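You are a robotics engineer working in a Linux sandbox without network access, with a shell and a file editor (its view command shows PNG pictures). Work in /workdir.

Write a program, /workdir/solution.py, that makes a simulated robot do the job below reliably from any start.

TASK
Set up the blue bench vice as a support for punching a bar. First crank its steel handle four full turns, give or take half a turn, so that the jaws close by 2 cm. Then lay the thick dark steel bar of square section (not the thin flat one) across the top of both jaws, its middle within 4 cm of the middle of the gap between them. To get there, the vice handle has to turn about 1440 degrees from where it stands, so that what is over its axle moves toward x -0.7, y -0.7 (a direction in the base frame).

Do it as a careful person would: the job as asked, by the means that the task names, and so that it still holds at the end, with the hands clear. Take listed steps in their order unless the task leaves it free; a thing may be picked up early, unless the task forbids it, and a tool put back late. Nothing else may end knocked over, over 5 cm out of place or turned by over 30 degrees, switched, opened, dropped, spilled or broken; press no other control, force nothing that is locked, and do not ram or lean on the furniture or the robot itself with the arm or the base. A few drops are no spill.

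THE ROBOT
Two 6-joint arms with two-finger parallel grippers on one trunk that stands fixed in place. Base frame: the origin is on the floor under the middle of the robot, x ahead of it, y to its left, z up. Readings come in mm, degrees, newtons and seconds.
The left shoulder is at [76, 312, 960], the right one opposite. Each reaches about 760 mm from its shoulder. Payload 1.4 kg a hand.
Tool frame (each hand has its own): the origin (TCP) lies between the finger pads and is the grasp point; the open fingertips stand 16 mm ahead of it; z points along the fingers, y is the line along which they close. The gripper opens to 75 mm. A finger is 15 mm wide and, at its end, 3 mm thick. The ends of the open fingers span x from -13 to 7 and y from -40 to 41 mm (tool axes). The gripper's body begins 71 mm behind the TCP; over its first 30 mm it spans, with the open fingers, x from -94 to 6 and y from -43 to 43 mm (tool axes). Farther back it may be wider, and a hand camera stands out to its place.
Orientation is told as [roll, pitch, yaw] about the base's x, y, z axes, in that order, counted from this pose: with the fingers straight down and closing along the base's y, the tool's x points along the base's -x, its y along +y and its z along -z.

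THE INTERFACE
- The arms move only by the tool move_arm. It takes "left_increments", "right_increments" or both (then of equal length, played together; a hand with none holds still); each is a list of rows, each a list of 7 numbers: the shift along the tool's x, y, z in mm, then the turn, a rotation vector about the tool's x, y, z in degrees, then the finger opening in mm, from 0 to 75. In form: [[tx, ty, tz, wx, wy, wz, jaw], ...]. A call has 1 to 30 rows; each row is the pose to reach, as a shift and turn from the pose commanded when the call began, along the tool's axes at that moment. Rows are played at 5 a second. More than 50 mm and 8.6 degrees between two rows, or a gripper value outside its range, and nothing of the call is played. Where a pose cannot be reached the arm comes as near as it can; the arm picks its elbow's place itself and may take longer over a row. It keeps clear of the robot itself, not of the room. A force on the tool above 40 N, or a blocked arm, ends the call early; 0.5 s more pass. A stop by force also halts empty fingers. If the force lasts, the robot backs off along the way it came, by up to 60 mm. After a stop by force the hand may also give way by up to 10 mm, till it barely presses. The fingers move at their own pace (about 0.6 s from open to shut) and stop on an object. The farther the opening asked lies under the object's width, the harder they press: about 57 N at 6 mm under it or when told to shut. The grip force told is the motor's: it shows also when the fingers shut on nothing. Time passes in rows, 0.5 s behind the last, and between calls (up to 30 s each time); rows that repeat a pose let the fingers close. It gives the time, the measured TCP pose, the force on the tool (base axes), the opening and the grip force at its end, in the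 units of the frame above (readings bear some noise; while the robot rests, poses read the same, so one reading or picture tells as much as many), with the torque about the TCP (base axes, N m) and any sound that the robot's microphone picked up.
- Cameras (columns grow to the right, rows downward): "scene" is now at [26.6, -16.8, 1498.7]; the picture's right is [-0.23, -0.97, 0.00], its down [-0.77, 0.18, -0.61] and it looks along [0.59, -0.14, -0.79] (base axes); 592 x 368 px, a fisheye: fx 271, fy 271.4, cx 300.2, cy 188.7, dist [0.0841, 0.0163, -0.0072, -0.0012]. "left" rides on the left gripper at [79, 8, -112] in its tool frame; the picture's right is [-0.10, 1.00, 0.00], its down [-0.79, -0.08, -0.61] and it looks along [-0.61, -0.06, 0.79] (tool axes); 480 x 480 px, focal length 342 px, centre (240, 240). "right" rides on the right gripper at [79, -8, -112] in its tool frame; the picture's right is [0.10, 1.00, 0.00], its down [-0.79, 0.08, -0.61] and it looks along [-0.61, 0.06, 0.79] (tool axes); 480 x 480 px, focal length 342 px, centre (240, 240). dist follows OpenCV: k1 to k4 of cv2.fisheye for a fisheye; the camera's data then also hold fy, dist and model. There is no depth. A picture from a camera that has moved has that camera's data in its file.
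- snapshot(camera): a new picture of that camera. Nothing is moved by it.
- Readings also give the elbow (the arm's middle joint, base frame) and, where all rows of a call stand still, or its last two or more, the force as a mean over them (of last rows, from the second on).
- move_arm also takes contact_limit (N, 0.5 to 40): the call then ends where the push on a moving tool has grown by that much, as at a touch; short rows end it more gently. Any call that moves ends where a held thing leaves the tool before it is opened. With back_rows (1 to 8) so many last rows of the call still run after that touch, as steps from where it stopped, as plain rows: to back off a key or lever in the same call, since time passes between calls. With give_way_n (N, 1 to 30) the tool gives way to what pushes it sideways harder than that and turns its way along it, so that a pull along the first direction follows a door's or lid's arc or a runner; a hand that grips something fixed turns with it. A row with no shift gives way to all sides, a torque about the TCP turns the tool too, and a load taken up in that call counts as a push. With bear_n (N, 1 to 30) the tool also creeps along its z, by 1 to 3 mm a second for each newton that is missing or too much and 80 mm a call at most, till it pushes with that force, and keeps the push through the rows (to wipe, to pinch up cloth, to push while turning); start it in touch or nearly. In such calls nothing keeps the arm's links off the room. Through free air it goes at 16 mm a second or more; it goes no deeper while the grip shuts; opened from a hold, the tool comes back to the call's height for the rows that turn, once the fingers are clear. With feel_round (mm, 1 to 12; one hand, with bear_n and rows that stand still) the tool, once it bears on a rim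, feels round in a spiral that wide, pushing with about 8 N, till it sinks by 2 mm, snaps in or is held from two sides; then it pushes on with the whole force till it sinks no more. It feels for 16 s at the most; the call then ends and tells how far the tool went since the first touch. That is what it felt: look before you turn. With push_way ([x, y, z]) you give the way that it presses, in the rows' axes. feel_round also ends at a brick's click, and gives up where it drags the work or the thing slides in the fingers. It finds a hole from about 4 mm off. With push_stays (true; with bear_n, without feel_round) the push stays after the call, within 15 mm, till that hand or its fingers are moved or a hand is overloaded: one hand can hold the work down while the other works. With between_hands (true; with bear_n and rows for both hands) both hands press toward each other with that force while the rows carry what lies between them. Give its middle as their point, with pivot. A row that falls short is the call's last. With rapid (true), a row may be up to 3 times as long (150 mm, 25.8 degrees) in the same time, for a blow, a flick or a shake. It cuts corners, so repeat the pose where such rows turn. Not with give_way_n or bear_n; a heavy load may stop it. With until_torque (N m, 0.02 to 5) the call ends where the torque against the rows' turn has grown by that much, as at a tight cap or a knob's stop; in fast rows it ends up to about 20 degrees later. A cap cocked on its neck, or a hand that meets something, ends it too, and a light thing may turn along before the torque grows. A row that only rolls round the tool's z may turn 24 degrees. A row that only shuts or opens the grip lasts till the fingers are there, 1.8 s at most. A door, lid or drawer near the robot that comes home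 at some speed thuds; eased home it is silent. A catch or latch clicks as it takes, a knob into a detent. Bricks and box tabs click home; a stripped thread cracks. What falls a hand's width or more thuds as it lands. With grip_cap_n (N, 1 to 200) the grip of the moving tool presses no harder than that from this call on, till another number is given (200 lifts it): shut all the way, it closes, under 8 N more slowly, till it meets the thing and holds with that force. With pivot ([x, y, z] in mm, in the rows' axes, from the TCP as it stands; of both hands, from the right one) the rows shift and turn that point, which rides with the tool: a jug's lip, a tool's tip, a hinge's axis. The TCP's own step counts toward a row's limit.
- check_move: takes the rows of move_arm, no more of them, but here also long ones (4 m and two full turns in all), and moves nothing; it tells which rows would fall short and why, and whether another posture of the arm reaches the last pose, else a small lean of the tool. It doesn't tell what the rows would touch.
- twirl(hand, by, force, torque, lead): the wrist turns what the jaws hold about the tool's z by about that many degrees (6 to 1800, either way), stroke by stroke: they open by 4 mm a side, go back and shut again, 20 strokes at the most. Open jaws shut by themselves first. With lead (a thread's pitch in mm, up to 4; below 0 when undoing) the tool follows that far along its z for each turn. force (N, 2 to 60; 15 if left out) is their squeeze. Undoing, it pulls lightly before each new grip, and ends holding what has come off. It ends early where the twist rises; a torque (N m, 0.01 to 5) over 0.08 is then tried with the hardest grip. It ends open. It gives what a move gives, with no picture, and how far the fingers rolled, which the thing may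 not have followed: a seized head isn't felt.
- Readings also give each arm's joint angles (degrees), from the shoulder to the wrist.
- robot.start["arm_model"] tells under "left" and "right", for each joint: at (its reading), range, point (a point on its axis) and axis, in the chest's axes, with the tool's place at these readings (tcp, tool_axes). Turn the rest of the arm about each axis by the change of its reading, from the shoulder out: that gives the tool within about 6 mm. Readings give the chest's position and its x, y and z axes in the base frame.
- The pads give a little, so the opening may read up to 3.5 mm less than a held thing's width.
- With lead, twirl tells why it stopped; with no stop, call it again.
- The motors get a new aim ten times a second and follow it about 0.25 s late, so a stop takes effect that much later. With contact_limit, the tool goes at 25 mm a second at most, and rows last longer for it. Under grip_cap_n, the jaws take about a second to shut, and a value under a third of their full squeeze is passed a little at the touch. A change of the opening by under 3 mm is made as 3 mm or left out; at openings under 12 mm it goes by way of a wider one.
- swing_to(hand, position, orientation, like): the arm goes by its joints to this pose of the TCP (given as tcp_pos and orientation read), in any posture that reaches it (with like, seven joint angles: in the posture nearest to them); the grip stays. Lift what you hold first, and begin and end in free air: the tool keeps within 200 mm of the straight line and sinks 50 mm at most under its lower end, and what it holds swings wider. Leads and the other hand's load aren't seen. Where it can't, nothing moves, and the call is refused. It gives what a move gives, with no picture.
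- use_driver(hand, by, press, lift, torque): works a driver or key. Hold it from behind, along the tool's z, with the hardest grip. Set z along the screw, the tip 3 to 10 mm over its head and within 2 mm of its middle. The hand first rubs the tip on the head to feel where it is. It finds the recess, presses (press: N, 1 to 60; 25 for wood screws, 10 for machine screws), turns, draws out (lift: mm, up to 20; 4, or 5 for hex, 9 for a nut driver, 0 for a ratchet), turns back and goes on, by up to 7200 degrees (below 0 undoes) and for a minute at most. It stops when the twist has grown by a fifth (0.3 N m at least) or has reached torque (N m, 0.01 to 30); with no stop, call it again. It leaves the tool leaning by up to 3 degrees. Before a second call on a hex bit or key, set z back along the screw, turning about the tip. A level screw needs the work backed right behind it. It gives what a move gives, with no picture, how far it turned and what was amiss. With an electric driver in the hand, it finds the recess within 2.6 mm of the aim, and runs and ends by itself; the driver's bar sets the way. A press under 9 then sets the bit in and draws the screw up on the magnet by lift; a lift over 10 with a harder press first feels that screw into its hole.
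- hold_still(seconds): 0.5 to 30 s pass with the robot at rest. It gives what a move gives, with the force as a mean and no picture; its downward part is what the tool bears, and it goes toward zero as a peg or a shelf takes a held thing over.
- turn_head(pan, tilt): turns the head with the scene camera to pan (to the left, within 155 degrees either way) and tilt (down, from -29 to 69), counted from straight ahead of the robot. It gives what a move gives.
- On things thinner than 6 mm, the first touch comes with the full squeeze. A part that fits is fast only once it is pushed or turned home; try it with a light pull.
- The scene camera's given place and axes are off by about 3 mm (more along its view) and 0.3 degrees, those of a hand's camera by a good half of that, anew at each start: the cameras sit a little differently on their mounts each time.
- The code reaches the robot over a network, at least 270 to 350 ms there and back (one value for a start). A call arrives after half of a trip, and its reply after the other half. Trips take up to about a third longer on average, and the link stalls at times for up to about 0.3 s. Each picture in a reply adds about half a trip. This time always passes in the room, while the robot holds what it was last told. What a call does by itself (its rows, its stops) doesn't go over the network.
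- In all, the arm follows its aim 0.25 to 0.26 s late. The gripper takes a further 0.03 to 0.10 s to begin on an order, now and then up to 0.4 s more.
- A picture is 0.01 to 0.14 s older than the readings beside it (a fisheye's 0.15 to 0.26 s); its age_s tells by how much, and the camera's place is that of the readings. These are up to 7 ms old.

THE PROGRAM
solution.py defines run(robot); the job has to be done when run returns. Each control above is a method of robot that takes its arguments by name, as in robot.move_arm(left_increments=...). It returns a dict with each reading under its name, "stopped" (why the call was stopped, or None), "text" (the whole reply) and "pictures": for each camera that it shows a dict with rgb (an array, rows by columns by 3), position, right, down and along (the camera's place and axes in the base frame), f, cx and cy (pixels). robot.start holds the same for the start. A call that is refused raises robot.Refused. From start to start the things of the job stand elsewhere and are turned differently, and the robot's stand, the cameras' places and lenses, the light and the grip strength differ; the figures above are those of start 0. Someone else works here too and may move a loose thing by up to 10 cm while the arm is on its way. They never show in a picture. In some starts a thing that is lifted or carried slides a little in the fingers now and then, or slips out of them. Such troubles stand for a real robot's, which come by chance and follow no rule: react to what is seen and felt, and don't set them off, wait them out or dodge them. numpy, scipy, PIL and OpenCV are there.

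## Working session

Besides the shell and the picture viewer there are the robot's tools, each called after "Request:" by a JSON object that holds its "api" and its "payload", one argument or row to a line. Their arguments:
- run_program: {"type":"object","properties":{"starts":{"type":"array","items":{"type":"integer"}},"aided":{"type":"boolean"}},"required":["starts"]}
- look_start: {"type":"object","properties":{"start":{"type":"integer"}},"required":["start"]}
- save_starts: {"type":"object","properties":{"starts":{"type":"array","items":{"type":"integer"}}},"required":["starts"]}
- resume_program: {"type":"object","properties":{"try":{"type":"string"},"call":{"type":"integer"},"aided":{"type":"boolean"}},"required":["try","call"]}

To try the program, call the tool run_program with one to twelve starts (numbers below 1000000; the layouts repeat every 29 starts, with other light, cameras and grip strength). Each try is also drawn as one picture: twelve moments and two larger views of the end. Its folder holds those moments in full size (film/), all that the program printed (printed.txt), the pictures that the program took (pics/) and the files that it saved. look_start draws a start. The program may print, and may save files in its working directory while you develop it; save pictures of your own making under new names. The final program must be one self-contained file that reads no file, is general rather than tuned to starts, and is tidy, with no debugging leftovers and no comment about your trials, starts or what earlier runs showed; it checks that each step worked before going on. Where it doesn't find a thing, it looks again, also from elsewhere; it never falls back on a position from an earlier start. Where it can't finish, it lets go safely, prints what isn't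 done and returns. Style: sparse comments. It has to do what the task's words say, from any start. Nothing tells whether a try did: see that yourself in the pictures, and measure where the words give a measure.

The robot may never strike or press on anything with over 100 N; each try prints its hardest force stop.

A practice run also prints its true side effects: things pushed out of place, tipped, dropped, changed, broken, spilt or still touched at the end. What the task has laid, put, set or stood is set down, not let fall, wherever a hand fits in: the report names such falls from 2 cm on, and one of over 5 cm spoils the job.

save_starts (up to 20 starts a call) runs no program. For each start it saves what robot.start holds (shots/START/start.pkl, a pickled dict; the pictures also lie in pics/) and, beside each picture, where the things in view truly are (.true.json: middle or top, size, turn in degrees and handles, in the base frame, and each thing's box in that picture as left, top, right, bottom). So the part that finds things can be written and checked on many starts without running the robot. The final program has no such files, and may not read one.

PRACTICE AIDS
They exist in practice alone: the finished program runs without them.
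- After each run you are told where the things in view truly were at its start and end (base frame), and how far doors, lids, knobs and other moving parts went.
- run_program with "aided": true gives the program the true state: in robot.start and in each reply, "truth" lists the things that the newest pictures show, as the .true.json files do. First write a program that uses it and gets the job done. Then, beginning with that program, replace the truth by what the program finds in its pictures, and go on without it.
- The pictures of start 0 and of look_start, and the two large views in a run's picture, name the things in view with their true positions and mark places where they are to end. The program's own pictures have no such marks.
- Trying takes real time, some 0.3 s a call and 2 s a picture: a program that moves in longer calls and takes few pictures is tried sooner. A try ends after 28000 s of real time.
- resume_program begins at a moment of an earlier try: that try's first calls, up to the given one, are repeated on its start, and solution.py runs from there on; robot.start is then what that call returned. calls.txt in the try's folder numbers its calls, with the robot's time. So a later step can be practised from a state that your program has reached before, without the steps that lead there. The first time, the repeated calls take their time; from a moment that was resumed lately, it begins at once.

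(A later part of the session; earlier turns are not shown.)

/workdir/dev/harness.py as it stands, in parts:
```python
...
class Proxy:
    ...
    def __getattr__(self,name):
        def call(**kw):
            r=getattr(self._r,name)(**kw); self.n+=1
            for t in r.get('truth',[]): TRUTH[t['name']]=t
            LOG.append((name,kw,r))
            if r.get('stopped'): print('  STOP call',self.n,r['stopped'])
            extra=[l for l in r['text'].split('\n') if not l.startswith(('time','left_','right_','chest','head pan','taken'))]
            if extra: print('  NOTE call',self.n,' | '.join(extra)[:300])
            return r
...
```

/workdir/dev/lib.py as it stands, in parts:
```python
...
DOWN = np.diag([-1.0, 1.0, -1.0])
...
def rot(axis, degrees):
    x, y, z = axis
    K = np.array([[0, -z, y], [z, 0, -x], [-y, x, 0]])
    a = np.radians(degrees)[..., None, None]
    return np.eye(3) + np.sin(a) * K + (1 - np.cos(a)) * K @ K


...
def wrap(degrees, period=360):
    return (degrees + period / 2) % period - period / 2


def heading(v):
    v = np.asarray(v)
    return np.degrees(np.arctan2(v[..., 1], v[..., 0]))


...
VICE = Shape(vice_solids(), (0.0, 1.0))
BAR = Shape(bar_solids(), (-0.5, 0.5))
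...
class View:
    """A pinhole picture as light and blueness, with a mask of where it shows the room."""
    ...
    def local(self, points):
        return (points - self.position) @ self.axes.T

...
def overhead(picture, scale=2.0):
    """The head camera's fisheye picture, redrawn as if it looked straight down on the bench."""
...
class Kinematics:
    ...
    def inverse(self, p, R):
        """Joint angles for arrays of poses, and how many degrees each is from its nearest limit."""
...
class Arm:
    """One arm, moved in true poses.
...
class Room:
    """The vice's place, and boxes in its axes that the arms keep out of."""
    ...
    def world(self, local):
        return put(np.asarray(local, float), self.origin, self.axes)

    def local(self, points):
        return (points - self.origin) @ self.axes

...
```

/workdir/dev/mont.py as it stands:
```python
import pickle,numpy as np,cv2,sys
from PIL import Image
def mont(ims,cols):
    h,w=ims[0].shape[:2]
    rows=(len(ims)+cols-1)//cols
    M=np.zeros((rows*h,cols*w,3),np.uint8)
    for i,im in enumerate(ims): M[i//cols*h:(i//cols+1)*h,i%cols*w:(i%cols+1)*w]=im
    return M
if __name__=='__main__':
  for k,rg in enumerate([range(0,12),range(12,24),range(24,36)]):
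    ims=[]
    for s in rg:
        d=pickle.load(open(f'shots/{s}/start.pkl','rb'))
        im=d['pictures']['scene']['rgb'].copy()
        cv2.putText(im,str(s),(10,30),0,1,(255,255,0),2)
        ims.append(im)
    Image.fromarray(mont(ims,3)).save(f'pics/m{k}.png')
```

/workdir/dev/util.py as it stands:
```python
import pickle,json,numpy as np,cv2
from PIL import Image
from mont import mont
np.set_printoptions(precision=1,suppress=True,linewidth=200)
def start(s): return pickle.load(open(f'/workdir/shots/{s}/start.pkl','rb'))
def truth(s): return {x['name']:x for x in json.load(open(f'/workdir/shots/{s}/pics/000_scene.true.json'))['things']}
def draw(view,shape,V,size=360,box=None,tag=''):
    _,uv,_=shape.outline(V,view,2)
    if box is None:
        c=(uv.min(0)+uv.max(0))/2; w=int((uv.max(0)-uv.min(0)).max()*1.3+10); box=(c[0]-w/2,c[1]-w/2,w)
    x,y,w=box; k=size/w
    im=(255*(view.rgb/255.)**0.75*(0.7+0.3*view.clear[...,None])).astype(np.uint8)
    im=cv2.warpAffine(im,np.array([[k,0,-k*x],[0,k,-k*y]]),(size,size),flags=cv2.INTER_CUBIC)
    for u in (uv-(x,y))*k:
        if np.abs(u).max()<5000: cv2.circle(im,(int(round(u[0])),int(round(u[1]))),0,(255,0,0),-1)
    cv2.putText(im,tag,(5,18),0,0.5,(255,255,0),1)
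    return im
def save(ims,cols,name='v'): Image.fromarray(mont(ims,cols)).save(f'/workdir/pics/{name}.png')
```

Request:
{"api": "run_program", "payload": {
  "starts": [23,2,10,27],
  "aided": true
}}

```text
start 23: the program crashed; ended at 293 s after 149 calls; force stops 0; side effects: none; picture: runs/008_start23/film.png
truly, at the start (base frame, mm): vice handle middle [620.0, 101.0, 810.0], turned to -0.0 degrees (shut 0.0, open 2448.0); square steel bar middle [557.0, -230.0, 771.0], turned 168.0 degrees; vice jaw middle [681.0, 41.0, 825.0], slid to -0.0 (shut 0.0, open 34.0); work gloves middle [446.0, 659.0, 973.0], turned 35.0 degrees; top tool cabinet drawer middle [289.0, 714.0, 872.0], slid to 0.0 (shut 0.0, open 375.0); second tool cabinet drawer middle [289.0, 714.0, 779.0], slid to 0.0 (shut 0.0, open 375.0); third tool cabinet drawer middle [289.0, 714.0, 685.0], slid to 0.0 (shut 0.0, open 375.0)
truly, at the end (base frame, mm): vice handle middle [627.0, 95.0, 810.0], turned to 652.6 degrees (shut 0.0, open 2448.0); square steel bar middle [557.0, -230.0, 771.0], turned 168.0 degrees; vice jaw middle [687.0, 34.0, 825.0], slid to 9.1 (shut 0.0, open 34.0); open tin of paste wax middle [884.0, 106.0, 769.0], turned -45.0 degrees; foam waxing pad middle [955.0, 191.0, 776.0]; spanner middle [912.0, -92.0, 764.0], turned 30.0 degrees
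truly, parts that move: vice handle turns from 0 (shut) to 2448 (open) degrees: -0 at the start, -0 to 1436 on the way, 652.6 at the end; vice jaw slides from 0 (shut) to 34 (open) mm: -0 at the start, -0 to 19.9 on the way, 9.1 at the end; top tool cabinet drawer slides from 0 (shut) to 375 (open) mm: 0 at the start, 0 to 0 on the way, 0 at the end; second tool cabinet drawer slides from 0 (shut) to 375 (open) mm: 0 at the start, 0 to 0 on the way, 0 at the end; third tool cabinet drawer slides from 0 (shut) to 375 (open) mm: 0 at the start, 0 to 0 on the way, 0 at the end
f: [210.0, -20.0]
  NOTE call 130 left joints allow a turn about the tool's z of: [210.0, -20.0]
  NOTE call 131 left joints allow a turn about the tool's z of: [210.0, -20.0]
  NOTE call 132 left joints allow a turn about the tool's z of: [220.0, -20.0]
  NOTE call 133 left joints allow a turn about the tool's z of: [220.0, -20.0]
  NOTE call 134 left joints allow a turn about the tool's z of: [220.0, -20.0]
  NOTE call 135 left joints allow a turn about the tool's z of: [220.0, -20.0]
  NOTE call 136 left joints allow a turn about the tool's z of: [210.0, -20.0]
  NOTE call 137 left joints allow a turn about the tool's z of: [210.0, -20.0]
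  NOTE call 138 left joints allow a turn about the tool's z of: [210.0, -20.0]
  NOTE call 139 left joints allow a turn about the tool's z of: [210.0, -20.0]
push False n 11 angle 1685 miss min [ -9.  -27.7 -20.5] max [ 7.1  7.9 14.4] force [-0.6 -3.3] [ 1.2 -0.7] [652.6, 9.1]
[[1873.2   -9.    -5.6    9.3   -0.4   -0.9  655.8]
 [1843.1   -7.4   -1.3    0.2   -0.5   -0.9  655.8]
 [1812.2   -5.2    5.9    0.9   -0.1   -0.9  655.8]
 [1780.    -3.1    2.1    2.1    0.1   -0.7  655.8]
 [1755.7    2.9    4.8   -5.6    0.4   -1.1  655.8]
 [1739.1    2.4    4.3  -13.3    0.7   -2.   655.7]
 [1729.6    7.1    7.9  -20.5    1.2   -3.3  654.3]
 [1685.1   -3.3  -27.7   14.4   -0.6   -2.4  652.6]]
  NOTE call 140 left joints allow a turn about the tool's z of: [210.0, -20.0]
sight NONE
  NOTE call 142 left joints allow a turn about the tool's z of: [210.0, -20.0]
sight NONE
  NOTE call 144 left joints allow a turn about the tool's z of: [210.0, -20.0]
sight NONE
  NOTE call 146 left joints allow a turn about the tool's z of: [210.0, -20.0]
sight NONE
  NOTE call 148 left joints allow a turn about the tool's z of: [210.0, -20.0]
sight NONE
Traceback (most recent call last):
  File "solution.py", line 846, in run
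    try: _run(Proxy(robot))
         ~~~~^^^^^^^^^^^^^^
  File "solution.py", line 807, in run
    c.turn(1440)
    ~~~~~~^^^^^^
  File "solution.py", line 786, in turn
    travel, self.angle = self.survey()
                         ~~~~~~~~~~~^^
  File "solution.py", line 729, in survey
    raise Trouble("the hand camera doesn't make out the vice")
<run_path>.Trouble: the hand camera doesn't make out the vice

start 2: the program ran to its end; ended at 153 s after 84 calls; force stops 0; side effects: none; picture: runs/008_start2/film.png
truly, at the start (base frame, mm): vice handle middle [479.0, 172.0, 810.0], turned to -0.0 degrees (shut 0.0, open 2448.0); square steel bar middle [557.0, -98.0, 771.0], turned -151.0 degrees; vice jaw middle [539.0, 111.0, 825.0], slid to -0.0 (shut 0.0, open 34.0); work gloves middle [304.0, 730.0, 973.0], turned 35.0 degrees; top tool cabinet drawer middle [148.0, 784.0, 872.0], slid to 0.0 (shut 0.0, open 375.0); second tool cabinet drawer middle [148.0, 784.0, 779.0], slid to 0.0 (shut 0.0, open 375.0); ear defenders middle [141.0, 919.0, 1001.0], turned -25.0 degrees; third tool cabinet drawer middle [148.0, 784.0, 685.0], slid to 0.0 (shut 0.0, open 375.0)
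truly, at the end (base frame, mm): vice handle middle [492.0, 158.0, 810.0], turned to 1378.2 degrees (shut 0.0, open 2448.0); square steel bar middle [557.0, -98.0, 771.0], turned -151.0 degrees; vice jaw middle [553.0, 98.0, 825.0], slid to 19.1 (shut 0.0, open 34.0); work gloves middle [304.0, 730.0, 973.0], turned 35.0 degrees; top tool cabinet drawer middle [148.0, 784.0, 872.0], slid to 0.0 (shut 0.0, open 375.0); ear defenders middle [141.0, 919.0, 1001.0], turned -25.0 degrees; second tool cabinet drawer middle [148.0, 784.0, 779.0], slid to 0.0 (shut 0.0, open 375.0)
truly, parts that move: vice handle turns from 0 (shut) to 2448 (open) degrees: -0 at the start, -0 to 1378.2 on the way, 1378.2 at the end; vice jaw slides from 0 (shut) to 34 (open) mm: -0 at the start, -0 to 19.1 on the way, 19.1 at the end; top tool cabinet drawer slides from 0 (shut) to 375 (open) mm: 0 at the start, 0 to 0 on the way, 0 at the end; second tool cabinet drawer slides from 0 (shut) to 375 (open) mm: 0 at the start, 0 to 0 on the way, 0 at the end; third tool cabinet drawer slides from 0 (shut) to 375 (open) mm: 0 at the start, 0 to 0 on the way, 0 at the end
 c0.32 s0.53 sc0.88 [983.8, 13.7]
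  NOTE call 60 left joints allow a turn about the tool's z of: [200.0, -30.0]
  NOTE call 61 left joints allow a turn about the tool's z of: [210.0, -30.0]
  NOTE call 62 left joints allow a turn about the tool's z of: [210.0, -30.0]
  NOTE call 63 left joints allow a turn about the tool's z of: [210.0, -30.0]
  NOTE call 64 left joints allow a turn about the tool's z of: [210.0, -20.0]
  NOTE call 65 left joints allow a turn about the tool's z of: [210.0, -20.0]
  NOTE call 66 left joints allow a turn about the tool's z of: [210.0, -20.0]
  NOTE call 67 left joints allow a turn about the tool's z of: [210.0, -30.0]
  NOTE call 68 left joints allow a turn about the tool's z of: [210.0, -30.0]
  NOTE call 69 left joints allow a turn about the tool's z of: [200.0, -30.0]
  NOTE call 70 left joints allow a turn about the tool's z of: [200.0, -30.0]
  NOTE call 71 left joints allow a turn about the tool's z of: [200.0, -30.0]
  NOTE call 72 left joints allow a turn about the tool's z of: [200.0, -30.0]
  NOTE call 73 left joints allow a turn about the tool's z of: [200.0, -30.0]
  NOTE call 74 left joints allow a turn about the tool's z of: [200.0, -30.0]
  NOTE call 75 left joints allow a turn about the tool's z of: [210.0, -30.0]
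  NOTE call 76 left joints allow a turn about the tool's z of: [210.0, -30.0]
  NOTE call 77 left joints allow a turn about the tool's z of: [210.0, -20.0]
  NOTE call 78 left joints allow a turn about the tool's z of: [210.0, -30.0]
push False n 17 angle 1389 miss min [-21.9 -21.1 -23.6] max [ 6.2  9.1 14.7] force [1.  2.7] [4.3 9. ] [1378.2, 19.1]
[[1214.3    5.4   -1.5   14.     1.8    5.3 1211.9]
 [1229.7    5.7   -1.1   14.5    1.7    6.7 1228.7]
 [1245.     5.4    2.1   14.7    1.9    8.1 1247.2]
 [1261.6    5.6    3.9   13.4    2.3    9.  1265. ]
 [1280.2    6.     6.3   11.4    2.9    9.  1284.4]
 [1301.7    6.2    9.1    8.4    3.8    9.  1306.7]
 [1335.7   -4.5    5.1   -4.     4.3    8.6 1342.9]
 [1389.4  -21.9  -21.1  -23.6    2.3    6.3 1377.7]]
  NOTE call 79 left joints allow a turn about the tool's z of: [200.0, -30.0]
sight #7 [  -3.    -2.     2.2   -5.9   -0.1   10.7   19.7 1449.4] e0.65 c0.34 s0.80 sc0.81 [1378.2, 19.1]
  NOTE call 81 left joints allow a turn about the tool's z of: [210.0, -30.0]
sight #8 [  -2.9   -1.8    2.5   -5.2    1.2   11.8   19.6 1410.6] e0.65 c0.33 s0.89 sc0.81 [1378.2, 19.1]
  NOTE call 83 left joints allow a turn about the tool's z of: [130.0, -130.0]

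start 10: the program crashed; ended at 44 s after 15 calls; force stops 0; side effects: none; picture: runs/008_start10/film.png
truly, at the start (base frame, mm): vice handle middle [510.0, -267.0, 810.0], turned to -0.0 degrees (shut 0.0, open 2448.0); square steel bar middle [297.0, -384.0, 771.0], turned 157.0 degrees; vice jaw middle [510.0, -353.0, 825.0], slid to -0.0 (shut 0.0, open 34.0); top tool cabinet drawer middle [709.0, 400.0, 872.0], slid to 0.0 (shut 0.0, open 375.0)
truly, at the end (base frame, mm): vice handle middle [510.0, -267.0, 810.0], turned to -0.0 degrees (shut 0.0, open 2448.0); square steel bar middle [297.0, -384.0, 771.0], turned 157.0 degrees; vice jaw middle [510.0, -353.0, 825.0], slid to -0.0 (shut 0.0, open 34.0); open tin of paste wax middle [700.0, -450.0, 769.0], turned -90.0 degrees; foam waxing pad middle [810.0, -440.0, 776.0]; spanner middle [580.0, -610.0, 764.0], turned -15.0 degrees
truly, parts that move: vice handle turns from 0 (shut) to 2448 (open) degrees: -0 at the start, -0 to -0 on the way, -0 at the end; vice jaw slides from 0 (shut) to 34 (open) mm: -0 at the start, -0 to -0 on the way, -0 at the end; top tool cabinet drawer slides from 0 (shut) to 375 (open) mm: 0 at the start, 0 to 0 on the way, 0 at the end
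  NOTE call 1 left joints allow a turn about the tool's z of: [130.0, -130.0]
  NOTE call 2 right joints allow a turn about the tool's z of: [130.0, -130.0]
vice #0 [ 517.3 -283.7  -89.9] e0.71 c0.37 s1.00 sc0.90 [-0.0, -0.0]
right [ 0.9  0.3 -0.2] [ 0.6 -0.5  0.6]
[[ 38.4  51.1   0.   79.8  75.9 152.9 -28.2]
 [ 35.8  63.    0.   68.1  60.6 159.2 -29.5]]
  NOTE call 5 right joints allow a turn about the tool's z of: [150.0, -90.0]
  NOTE call 6 right joints allow a turn about the tool's z of: [160.0, -80.0]
sight NONE
  NOTE call 8 right joints allow a turn about the tool's z of: [150.0, -90.0]
sight NONE
  NOTE call 10 right joints allow a turn about the tool's z of: [160.0, -80.0]
sight NONE
  NOTE call 12 right joints allow a turn about the tool's z of: [150.0, -90.0]
sight NONE
  NOTE call 14 right joints allow a turn about the tool's z of: [160.0, -80.0]
sight NONE
Traceback (most recent call last):
  File "solution.py", line 846, in run
    try: _run(Proxy(robot))
         ~~~~^^^^^^^^^^^^^^
  File "solution.py", line 807, in run
    c.turn(1440)
    ~~~~~~^^^^^^
  File "solution.py", line 780, in turn
    self.travel, self.angle = first_travel, first_angle = self.survey()
                                                          ~~~~~~~~~~~^^
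  File "solution.py", line 729, in survey
    raise Trouble("the hand camera doesn't make out the vice")
<run_path>.Trouble: the hand camera doesn't make out the vice

start 27: the program crashed; ended at 371 s after 192 calls; force stops 0; side effects: none; picture: runs/008_start27/film.png
truly, at the start (base frame, mm): vice handle middle [317.0, 510.0, 810.0], turned to -0.0 degrees (shut 0.0, open 2448.0); square steel bar middle [490.0, 241.0, 771.0], turned -180.0 degrees; vice jaw middle [403.0, 510.0, 825.0], slid to -0.0 (shut 0.0, open 34.0)
truly, at the end (base frame, mm): vice handle middle [327.0, 510.0, 810.0], turned to 719.1 degrees (shut 0.0, open 2448.0); square steel bar middle [490.0, 241.0, 771.0], turned -180.0 degrees; vice jaw middle [413.0, 510.0, 825.0], slid to 10.0 (shut 0.0, open 34.0); open tin of paste wax middle [500.0, 700.0, 769.0], turned 0.0 degrees; foam waxing pad middle [490.0, 810.0, 776.0]; spanner middle [660.0, 580.0, 764.0], turned 75.0 degrees
truly, parts that move: vice handle turns from 0 (shut) to 2448 (open) degrees: -0 at the start, -0 to 1444.3 on the way, 719.1 at the end; vice jaw slides from 0 (shut) to 34 (open) mm: -0 at the start, -0 to 20.1 on the way, 10 at the end
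t the tool's z of: [200.0, -40.0]
  NOTE call 177 left joints allow a turn about the tool's z of: [200.0, -40.0]
  NOTE call 178 left joints allow a turn about the tool's z of: [200.0, -40.0]
  NOTE call 179 left joints allow a turn about the tool's z of: [200.0, -40.0]
  NOTE call 180 left joints allow a turn about the tool's z of: [180.0, -20.0]
  NOTE call 181 left joints allow a turn about the tool's z of: [60.0, 0.0]
  NOTE call 182 left joints allow a turn about the tool's z of: [60.0, -30.0]
  NOTE call 183 left joints allow a turn about the tool's z of: [10.0, -40.0]
push True n 19 angle 1440 miss min [-2.  -3.7 -7.1] max [2.3 5.1 7.7] force [-0.  -5.8] [ 2.6 -3. ] [719.1, 10.0]
  NOTE call 184 left joints allow a turn about the tool's z of: [180.0, -60.0]
sight #26 [  -7.2   -1.4    1.9   43.6    1.6   -1.3   39.7 1475.1] e0.60 c0.52 s0.81 sc0.67 [719.1, 10.0]
  NOTE call 186 left joints allow a turn about the tool's z of: [50.0, -50.0]
sight #27 [  -6.9   -3.9    1.7   30.8    1.8   -2.5   25.4 1438.9] e0.53 c0.32 s0.82 sc0.64 [719.1, 10.0]
  NOTE call 188 left joints allow a turn about the tool's z of: [170.0, -70.0]
sight #28 [  -4.4  -10.1    1.8    5.1   -0.6  -12.1    6.3 1441. ] e0.52 c0.31 s0.65 sc0.61 [719.1, 10.0]
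  NOTE call 190 left joints allow a turn about the tool's z of: [180.0, -60.0]
sight #29 [  -6.7   -1.6    2.6   40.8    2.2   -1.3   39.9 1439.2] e0.67 c0.33 s0.77 sc0.70 [719.1, 10.0]
  STOP call 192 stopped in row 3 (left hand): the arm was blocked; the commanded pose is now the measured one
  NOTE call 192 left joints allow a turn about the tool's z of: [50.0, -80.0] | the left forearm leant on something, up to 10 N | stops so far: 1 | stopped in row 3 (left hand): the arm was blocked; the commanded pose is now the measured one
Traceback (most recent call last):
  File "solution.py", line 846, in run
    try: _run(Proxy(robot))
         ~~~~^^^^^^^^^^^^^^
  File "solution.py", line 807, in run
    c.turn(1440)
    ~~~~~~^^^^^^
  File "solution.py", line 786, in turn
    travel, self.angle = self.survey()
                         ~~~~~~~~~~~^^
  File "solution.py", line 721, in survey
    raise Trouble("the hand met something in front of the vice")
<run_path>.Trouble: the hand met something in front of the vice
```

```bash
cd /workdir; sed -i "s/'head pan','taken'))\]/'head pan','taken','left joints allow','right joints allow','stopped in','stops so'))]/" dev/harness.py; for s in 23 2 27; do echo == $s; grep -v "joints allow" runs/008_start$s/printed.txt | grep -v '^ \[\|^\[\[' | cut -c1-170 | head -24; done
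```

```text
== 23
vice #0 [636.2  91.1 -45.1] e0.65 c0.38 s1.00 sc0.84 [-0.0, -0.0]
left [ 0.9  0.2 -0.3] [ 0.5 -0.9  0.1]
sight #1 [-0.9 -0.4  0.5 -0.4  1.3  5.6  1.7 -0.5] e0.66 c0.37 s0.51 sc0.84 [-0.0, -0.0]
sight #2 [-1.3 -0.2  0.1  1.6  3.2  5.2  0.2 -0.4] e0.72 c0.49 s0.63 sc0.94 [-0.0, -0.0]
sight #3 [ -9.4  -8.2  -0.3   1.4 -15.1  10.7  -3.1  76.5] e0.48 c0.62 s0.48 sc0.69 [-0.0, -0.0]
sight NONE
sight NONE
sight #4 [-1.7 -0.4  1.7  0.5  0.6  2.8 -0.1 -1.9] e0.65 c0.36 s0.61 sc0.84 [-0.0, -0.0]
push True n 51 angle 1438 miss min [ -4.3  -8.6 -17.9] max [ 3.3  9.4 13.8] force [0.5 2.8] [2.4 7.1] [1436.0, 19.9]
sight #5 [  -0.1    1.     1.4    4.    -9.     7.4   30.7 1434.1] e0.70 c0.36 s0.59 sc0.86 [1436.0, 19.9]
sight #6 [  -1.    -0.1   -0.1    3.5    1.2    5.2   23.6 1436.1] e0.70 c0.49 s0.61 sc0.93 [1436.0, 19.9]
sight NONE
sight #7 [  -0.8   -0.4    2.     7.9  -11.4    3.6   33.2 1434.8] e0.71 c0.32 s0.48 sc0.84 [1436.0, 19.9]
sight NONE
sight NONE
push True n 27 angle 1438 miss min [ -6.1 -10.1 -19. ] max [ 8.4 11.1 27.4] force [-0.7 -8.1] [ 1.8 -2.3] [715.1, 9.9]
sight #8 [  -0.7    0.2    1.4    9.9  -10.8    4.4   26.8 1434.3] e0.73 c0.39 s0.54 sc0.91 [715.1, 9.9]
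sight #9 [  -0.8    0.4   -1.1   13.9   -8.6    6.8   29.6 1435.7] e0.70 c0.48 s0.70 sc0.90 [715.1, 9.9]
sight NONE
sight #10 [  -0.6   -0.3    2.3    7.6  -12.1    5.    23.  1434.2] e0.75 c0.38 s0.42 sc0.93 [715.1, 9.9]
sight NONE
sight #11 [ -13.4  -11.1   -7.1    6.3  -22.5   14.7   27.5 1977.7] e0.52 c0.66 s0.51 sc0.66 [715.1, 9.9]
push False n 11 angle 1685 miss min [ -9.  -27.7 -20.5] max [ 7.1  7.9 14.4] force [-0.6 -3.3] [ 1.2 -0.7] [652.6, 9.1]
sight NONE
== 2
vice #0 [489.2 155.8 -45.2] e0.69 c0.39 s1.00 sc0.89 [-0.0, -0.0]
left [ 0.9 -0.2 -0.5] [ 0.3 -0.9  0.3]
sight #1 [-2.9 -2.   2.2 -5.5  2.4 10.9  0.7  0.9] e0.71 c0.33 s0.77 sc0.88 [-0.0, -0.0]
sight #2 [-2.8 -1.9  2.5 -4.2  1.9 11.3  0.2  0.5] e0.68 c0.36 s0.90 sc0.85 [-0.0, -0.0]
sight #3 [-3.2 -1.9  2.4 -5.8  0.6 11.7  0.4  0.8] e0.67 c0.35 s0.86 sc0.85 [-0.0, -0.0]
push False n 38 angle 1027 miss min [-15.7 -27.  -22.9] max [ 7.1 10.1 16.8] force [-1.   2.9] [5.6 9. ] [983.8, 13.7]
sight #4 [ -3.   -2.    2.2  -5.3  -0.1  11.   14.3 983.2] e0.70 c0.34 s0.85 sc0.87 [983.8, 13.7]
sight #5 [ -3.1  -1.8   2.7  -5.    1.5  11.6  13.9 983.4] e0.69 c0.36 s0.93 sc0.86 [983.8, 13.7]
sight #6 [ -2.4  -1.9   2.8  -6.7  -0.7  11.   14.1 983.7] e0.72 c0.32 s0.53 sc0.88 [983.8, 13.7]
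push False n 17 angle 1389 miss min [-21.9 -21.1 -23.6] max [ 6.2  9.1 14.7] force [1.  2.7] [4.3 9. ] [1378.2, 19.1]
sight #7 [  -3.    -2.     2.2   -5.9   -0.1   10.7   19.7 1449.4] e0.65 c0.34 s0.80 sc0.81 [1378.2, 19.1]
sight #8 [  -2.9   -1.8    2.5   -5.2    1.2   11.8   19.6 1410.6] e0.65 c0.33 s0.89 sc0.81 [1378.2, 19.1]
== 27
vice #0 [335.9 519.2  -0.3] e0.68 c0.37 s1.00 sc0.87 [-0.0, -0.0]
left [ 0.9 -0.3 -0.3] [ 0.3 -0.6  0.7]
sight #1 [-7.  -1.3  2.1 11.1  3.2 -0.6 -0.7  0. ] e0.72 c0.34 s0.82 sc0.88 [-0.0, -0.0]
sight #2 [-7.2 -1.4  1.7 15.   2.5  0.7  0.3 -0. ] e0.71 c0.33 s0.90 sc0.86 [-0.0, -0.0]
sight #3 [-7.  -1.1  2.  11.3  2.7 -0.3  0.   0.1] e0.69 c0.33 s0.91 sc0.84 [-0.0, -0.0]
push True n 50 angle 1441 miss min [-3.  -5.1 -6.6] max [ 2.6  5.7 11.8] force [0.2 2.1] [3.6 5.8] [1441.7, 20.0]
sight #4 [  -7.2    0.4    2.    15.7    2.2    1.    21.9 1441.3] e0.69 c0.33 s0.84 sc0.84 [1441.7, 20.0]
sight #5 [  -7.2   -1.3    2.    24.8    2.1    0.1   29.9 1441.2] e0.63 c0.33 s0.84 sc0.75 [1441.7, 20.0]
sight #6 [  -7.    -1.9    1.8   14.5    2.1   -1.5   19.2 1441.4] e0.69 c0.34 s0.64 sc0.84 [1441.7, 20.0]
sight #7 [  -7.1   -0.     2.1   18.     3.1    3.8   22.7 1441.1] e0.71 c0.33 s0.85 sc0.85 [1441.7, 20.0]
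sight #8 [  -7.5   -3.9    0.3   12.     2.1    3.4   26.5 1442.3] e0.55 c0.35 s0.52 sc0.70 [1441.7, 20.0]
sight #9 [  -7.6   -2.7    1.4   12.5    2.8   -3.8   22.8 1621. ] e0.60 c0.38 s0.52 sc0.77 [1441.7, 20.0]
push True n 8 angle 1442 miss min [-0.9 -1.4 -6.8] max [1.1 6.8 1.5] force [-0.1 -5.2] [ 1.4 -3.4] [1247.1, 17.3]
sight #10 [  -6.8   -0.9    2.4   11.9    0.1   -1.2   17.8 1476.5] e0.62 c0.51 s0.81 sc0.83 [1247.1, 17.3]
sight #11 [  -6.7    1.8    2.8   22.6   -1.     6.2   28.1 1427.8] e0.65 c0.34 s0.84 sc0.78 [1247.1, 17.3]
sight #12 [  -7.    -2.3    1.7   25.7    2.3   -2.    26.3 1440.4] e0.58 c0.45 s0.65 sc0.75 [1247.1, 17.3]
sight #13 [  -6.5   -1.3    2.6   14.7   -0.2    1.7   19.1 1424.5] e0.67 c0.34 s0.84 sc0.83 [1247.1, 17.3]
sight NONE
sight #14 [  -7.5   -2.6    1.3   15.9    2.7   -3.6   22.4 1608.5] e0.60 c0.38 s0.47 sc0.76 [1247.1, 17.3]
push True n 8 angle 1442 miss min [ 0.2 -2.3 -7.7] max [1.3 7.8 1.3] force [-0.5 -5.8] [ 1.9 -3.7] [1068.8, 14.8]
sight #15 [  -6.8   -1.1    2.3   11.8    1.    -1.1   15.1 1431.5] e0.69 c0.37 s0.81 sc0.85 [1068.8, 14.8]
sight #16 [  -6.9   -0.7    2.6   12.9    0.7    1.1   16.  1430.6] e0.68 c0.35 s0.83 sc0.83 [1068.8, 14.8]
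sight #17 [  -7.    -0.9    2.1   10.9    3.1   -1.2   14.9 1069.4] e0.70 c0.34 s0.89 sc0.86 [1068.8, 14.8]
push True n 14 angle 1443 miss min [-2.7 -4.4 -4.3] max [1.5 4.  9. ] force [1.1 2.2] [2.9 5.4] [1444.3, 20.1]
```

```bash
cd /workdir/dev; cat > sf.py <<'E'
from lib import *
from util import *
import sys
def load(run): return pickle.load(open(f'/workdir/runs/{run}/log.pkl','rb'))
if __name__=='__main__':
    ims=[]
    for a in sys.argv[1:]:
        run,_,sel=a.partition(':'); S,L,F=load(run)
        for k in ([int(x) for x in sel.split(',')] if sel else range(len(F))):
            tag,n,rgb,axes,pos,f,c,clear,V,isv=F[k]; v=View(rgb,axes,pos,f,c,clear)
            ims.append(draw(v,VICE if isv else BAR,V,380,(0,0,480) if rgb.shape[0]==480 else None,f'{run} {k} {tag}'))
    save(ims,4)
E
python sf.py 008_start23:1,2,3,4,5,6 008_start27:1,2,3,4,5,6; ls ../runs/008_start10/pics
```

```text
000_left.json
000_left.png
000_right.json
000_right.png
000_scene.json
000_scene.png
005_scene.json
005_scene.png
009_right.json
009_right.png
012_right.json
012_right.png
015_right.json
015_right.png
018_right.json
018_right.png
021_right.json
021_right.png
```

View /workdir/pics/v.png

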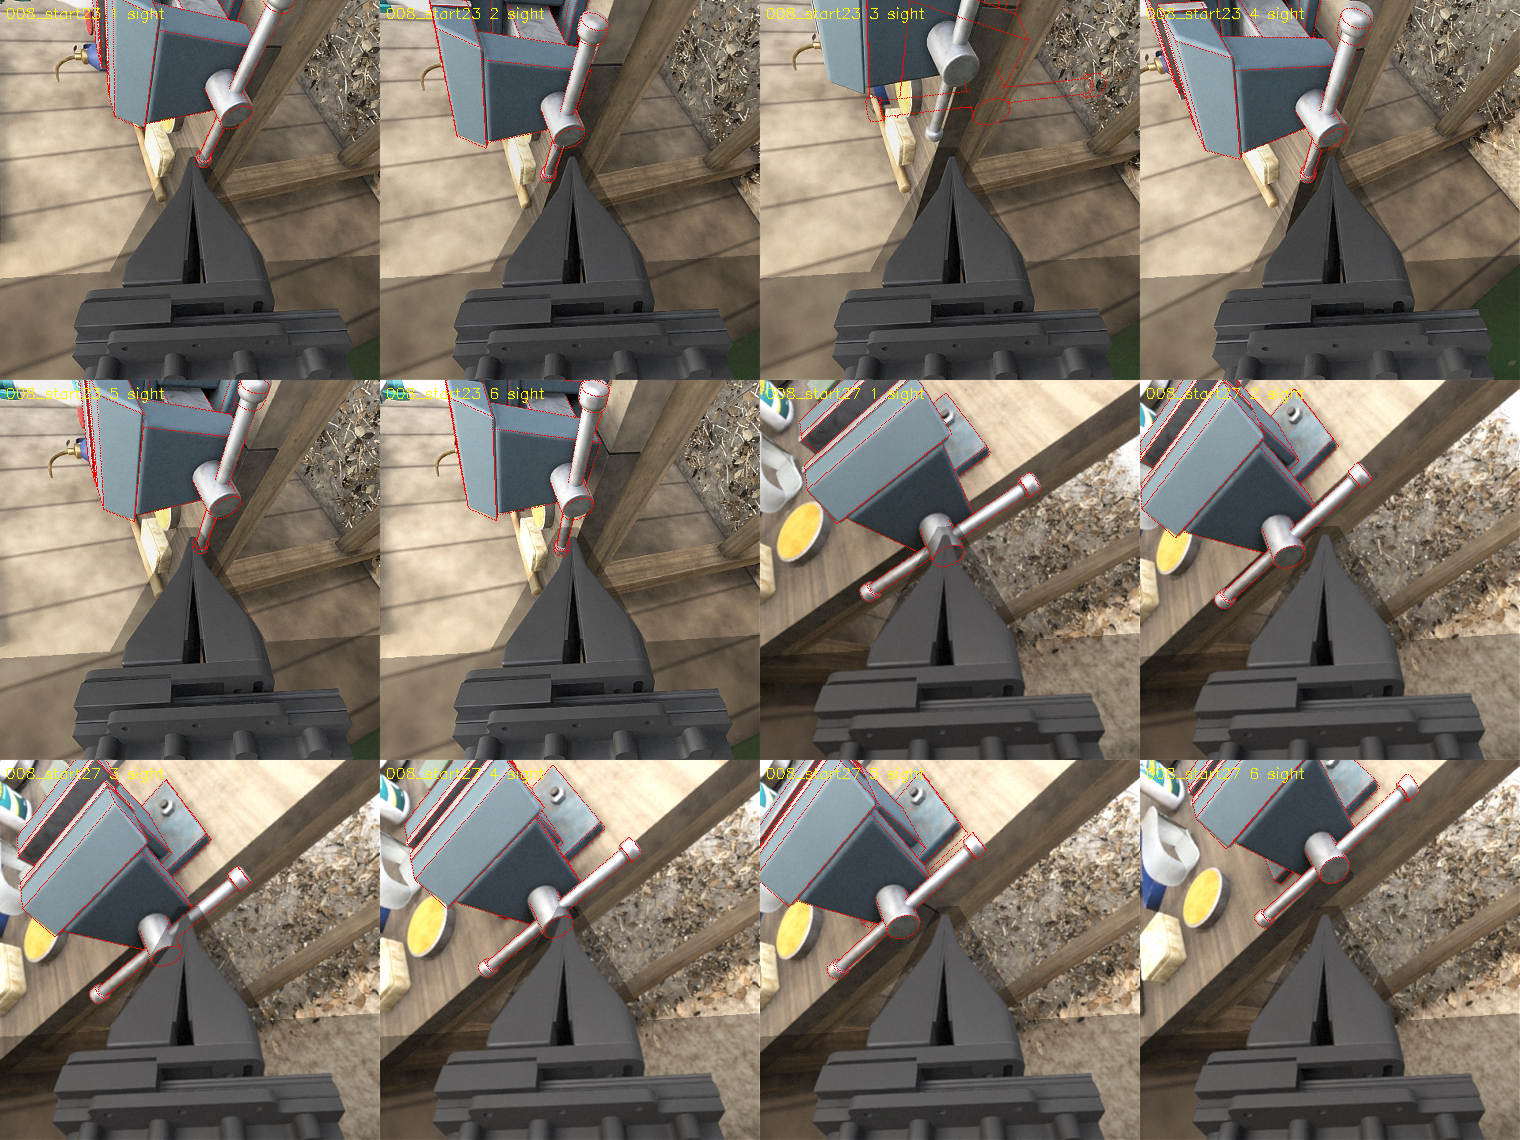

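```bash
cd /workdir/dev; python - <<'E'
from util import *
import glob
save([np.array(Image.open(f).convert('RGB').resize((300,300))) for f in sorted(glob.glob('../runs/008_start10/pics/0[0-2]*_right.png'))[1:]],5)
E
```

```text
(no output)
```

View /workdir/pics/v.png

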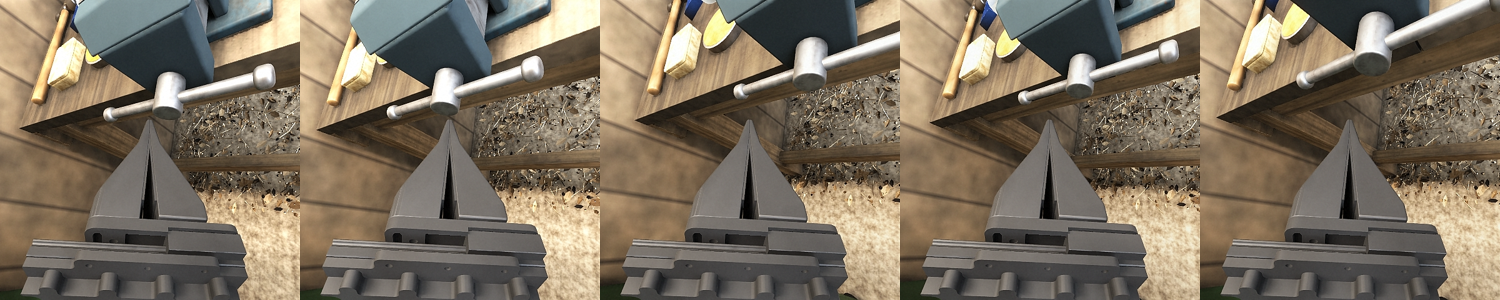

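```bash
cd /workdir/dev; cat > t_feas.py <<'E'
from lib import *
from util import *
class Rb:
    def __init__(s,d): s.start=d
TH=np.arange(-30,61,5)
def rng(ok): 
    return '   --   ' if not ok.any() else '%3d..%3d'%(TH[ok].min(),TH[ok].max())
for s in range(29):
    d=start(s); T=truth(s); h=T['vice handle']; room=Room(np.array(h['pivot']),rot(Z,heading(h['axis'])))
    b=T.get('square steel bar')
    out='%2d %s'%(s,h['pivot'][:2])
    if b: out+=' bar %s %4d |'%(room.local(np.array(b['centre']))[:2].round(),wrap(b['yaw']-heading(h['axis']),180))
    for side in ('left','right'):
        arm=Arm(Rb(d),side)
        def feas(c,yaws,sides,off):
            ok=np.zeros(len(TH),bool)
            for y in yaws:
              for sd in sides:
                B=rot(Z,y); R=B@rot(X,sd)@rot(Y,-TH)@DOWN; p=c+B@[off,0,8]
                m=np.minimum(arm.kin.inverse(p,R)[1],arm.kin.inverse(p+R@[15,0,-50]+[0,0,25],R)[1])
                ok|=m>8
            return rng(ok)
        y0=heading(h['axis']); c=room.world([73,0,87])
        out+=' %s place %s %s'%(side[0],feas(c,[y0],[0],-10),feas(c,[y0-12,y0,y0+12,y0+168,y0+180,y0+192],[-5,0,5],-25))
        if b: out+=' pick %s %s |'%(feas(np.array(b['centre']),[b['yaw'],b['yaw']+180],[0],-10),feas(np.array(b['centre']),[b['yaw']+k+j for k in (0,180) for j in (-10,0,10)],[-12,0,12],-10))
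    print(out)
E
python t_feas.py
```

```text
 0 [563.0, 158.0] bar [ 180. -260.]  -73 | l place  35.. 60  30.. 60 pick    --     55.. 60 | r place    --       --    pick   0.. 60 -15.. 60 |
 1 [563.0, 159.0] bar [ 122. -137.]   18 | l place  35.. 60  30.. 60 pick  25.. 60  25.. 60 | r place    --       --    pick  30.. 60 -30.. 60 |
 2 [492.0, 159.0] bar [ 228. -136.]   74 | l place  20.. 60  15.. 60 pick    --     45.. 60 | r place    --       --    pick  15.. 60  10.. 60 |
 3 [563.0, 158.0] bar [ 148. -132.]  -20 | l place  35.. 60  30.. 60 pick  35.. 60  30.. 60 | r place    --       --    pick    --    -30.. 45 |
 4 [527.0, 123.0] bar [ 211. -150.]  -81 | l place  30.. 60  25.. 60 pick    --       --    | r place    --       --    pick  15.. 60   5.. 60 |
 5 [563.0, 159.0] bar [ 172. -200.]   -8 | l place  35.. 60  30.. 60 pick  35.. 60  35.. 60 | r place    --       --    pick -30.. 60 -30.. 60 |
 6 [563.0, 158.0] bar [  99. -256.]  -44 | l place  35.. 60  30.. 60 pick  20.. 60   5.. 60 | r place    --       --    pick -30.. 60 -30.. 60 |
 7 [598.0, 123.0] bar [ 153. -276.]   15 | l place  45.. 60  40.. 60 pick  45.. 60  40.. 60 | r place    --       --    pick  -5.. 60 -20.. 60 |
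 8 [527.0, 123.0] bar [ 127. -147.]   27 | l place  30.. 60  25.. 60 pick  25.. 60  20.. 60 | r place    --       --    pick   5.. 60 -10.. 60 |
 9 [598.0, 123.0] bar [ 165. -296.]  -68 | l place  45.. 60  40.. 60 pick    --       --    | r place    --       --    pick  -5.. 60 -30.. 60 |
10 [510.0, -286.0] bar [  98. -213.]   67 | l place    --       --    pick    --       --    | r place    --    -30.. 60 pick -30.. 35 -30.. 40 |
11 [598.0, 123.0] bar [ 210. -269.]  -33 | l place  45.. 60  40.. 60 pick    --     60.. 60 | r place    --       --    pick -20.. 20 -30.. 60 |
12 [492.0, 159.0] bar [ 156. -227.]  -47 | l place  20.. 60  15.. 60 pick  25.. 60  10.. 60 | r place    --       --    pick -30.. 60 -30.. 60 |
13 [563.0, 158.0] bar [ 233. -389.]   45 | l place  35.. 60  30.. 60 pick    --       --    | r place    --       --    pick -10.. 60 -15.. 60 |
14 [510.0, -236.0] bar [ 154. -278.]   16 | l place    --       --    pick  60.. 60  55.. 60 | r place    --    -30.. 45 pick -30.. 35 -30.. 55 |
15 [563.0, 88.0] bar [ 234. -275.]   16 | l place  40.. 60  35.. 60 pick    --       --    | r place    --       --    pick   0.. 60 -10.. 60 |
16 [598.0, 123.0] bar [ 193. -207.]   30 | l place  45.. 60  40.. 60 pick  60.. 60  55.. 60 | r place    --       --    pick  15.. 60  10.. 60 |
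17 [563.0, 159.0] bar [ 148. -135.]   33 | l place  35.. 60  30.. 60 pick  35.. 60  30.. 60 | r place    --       --    pick  25.. 60  15.. 60 |
18 [528.0, 123.0] bar [ 234. -255.]  -18 | l place  30.. 60  25.. 60 pick  55.. 60  50.. 60 | r place    --       --    pick -30.. 60 -30.. 60 |
19 [598.0, 194.0] bar [189. -97.]   -7 | l place  40.. 60  35.. 60 pick  50.. 60  45.. 60 | r place    --       --    pick    --       --    |
20 [598.0, 123.0] bar [ 195. -270.]   49 | l place  45.. 60  40.. 60 pick    --     60.. 60 | r place    --       --    pick   5.. 60   0.. 60 |
21 [563.0, 159.0] bar [ 226. -298.]  -32 | l place  35.. 60  30.. 60 pick  55.. 60  45.. 60 | r place    --       --    pick -30.. 40 -30.. 55 |
22 [598.0, 123.0] bar [ 201. -242.]  -80 | l place  45.. 60  40.. 60 pick    --       --    | r place    --       --    pick  10.. 60  -5.. 60 |
23 [634.0, 88.0] bar [ 170. -279.]   33 | l place  55.. 60  50.. 60 pick    --       --    | r place    --       --    pick   5.. 60   0.. 60 |
24 [598.0, 123.0] bar [ 248. -251.]  -22 | l place  45.. 60  40.. 60 pick    --       --    | r place    --       --    pick -30..-30 -30.. 60 |
25 [563.0, 159.0] bar [ 156. -265.]  -86 | l place  35.. 60  30.. 60 pick    --       --    | r place    --       --    pick  -5.. 60 -10.. 60 |
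26 [492.0, 158.0] bar [ 127. -235.]  -20 | l place  20.. 60  15.. 60 pick  15.. 60   5.. 60 | r place    --       --    pick -30.. 40 -30.. 60 |
27 [336.0, 510.0] bar [ 154. -269.]    0 | l place   5.. 60   0.. 60 pick  -5.. 60 -10.. 60 | r place    --       --    pick    --     60.. 60 |
28 [492.0, 159.0] bar [ 136. -140.]   29 | l place  20.. 60  15.. 60 pick  15.. 60  10.. 60 | r place    --       --    pick   5.. 60 -10.. 60 |
```

```bash
cd /workdir/dev; python - <<'E'
from sf import *
ims=[]
for s in (23,2,10,27):
    S,L,F=load(f'008_start{s}')
    pic=[r for n,k,r in L if n=='snapshot' and k['camera']=='scene'][0]['pictures']['scene']
    v=overhead(pic); ims.append((v.rgb*(0.5+0.5*v.clear[...,None])).astype(np.uint8)[:,80:820])
save(ims,2)
E
```

```text
(no output)
```

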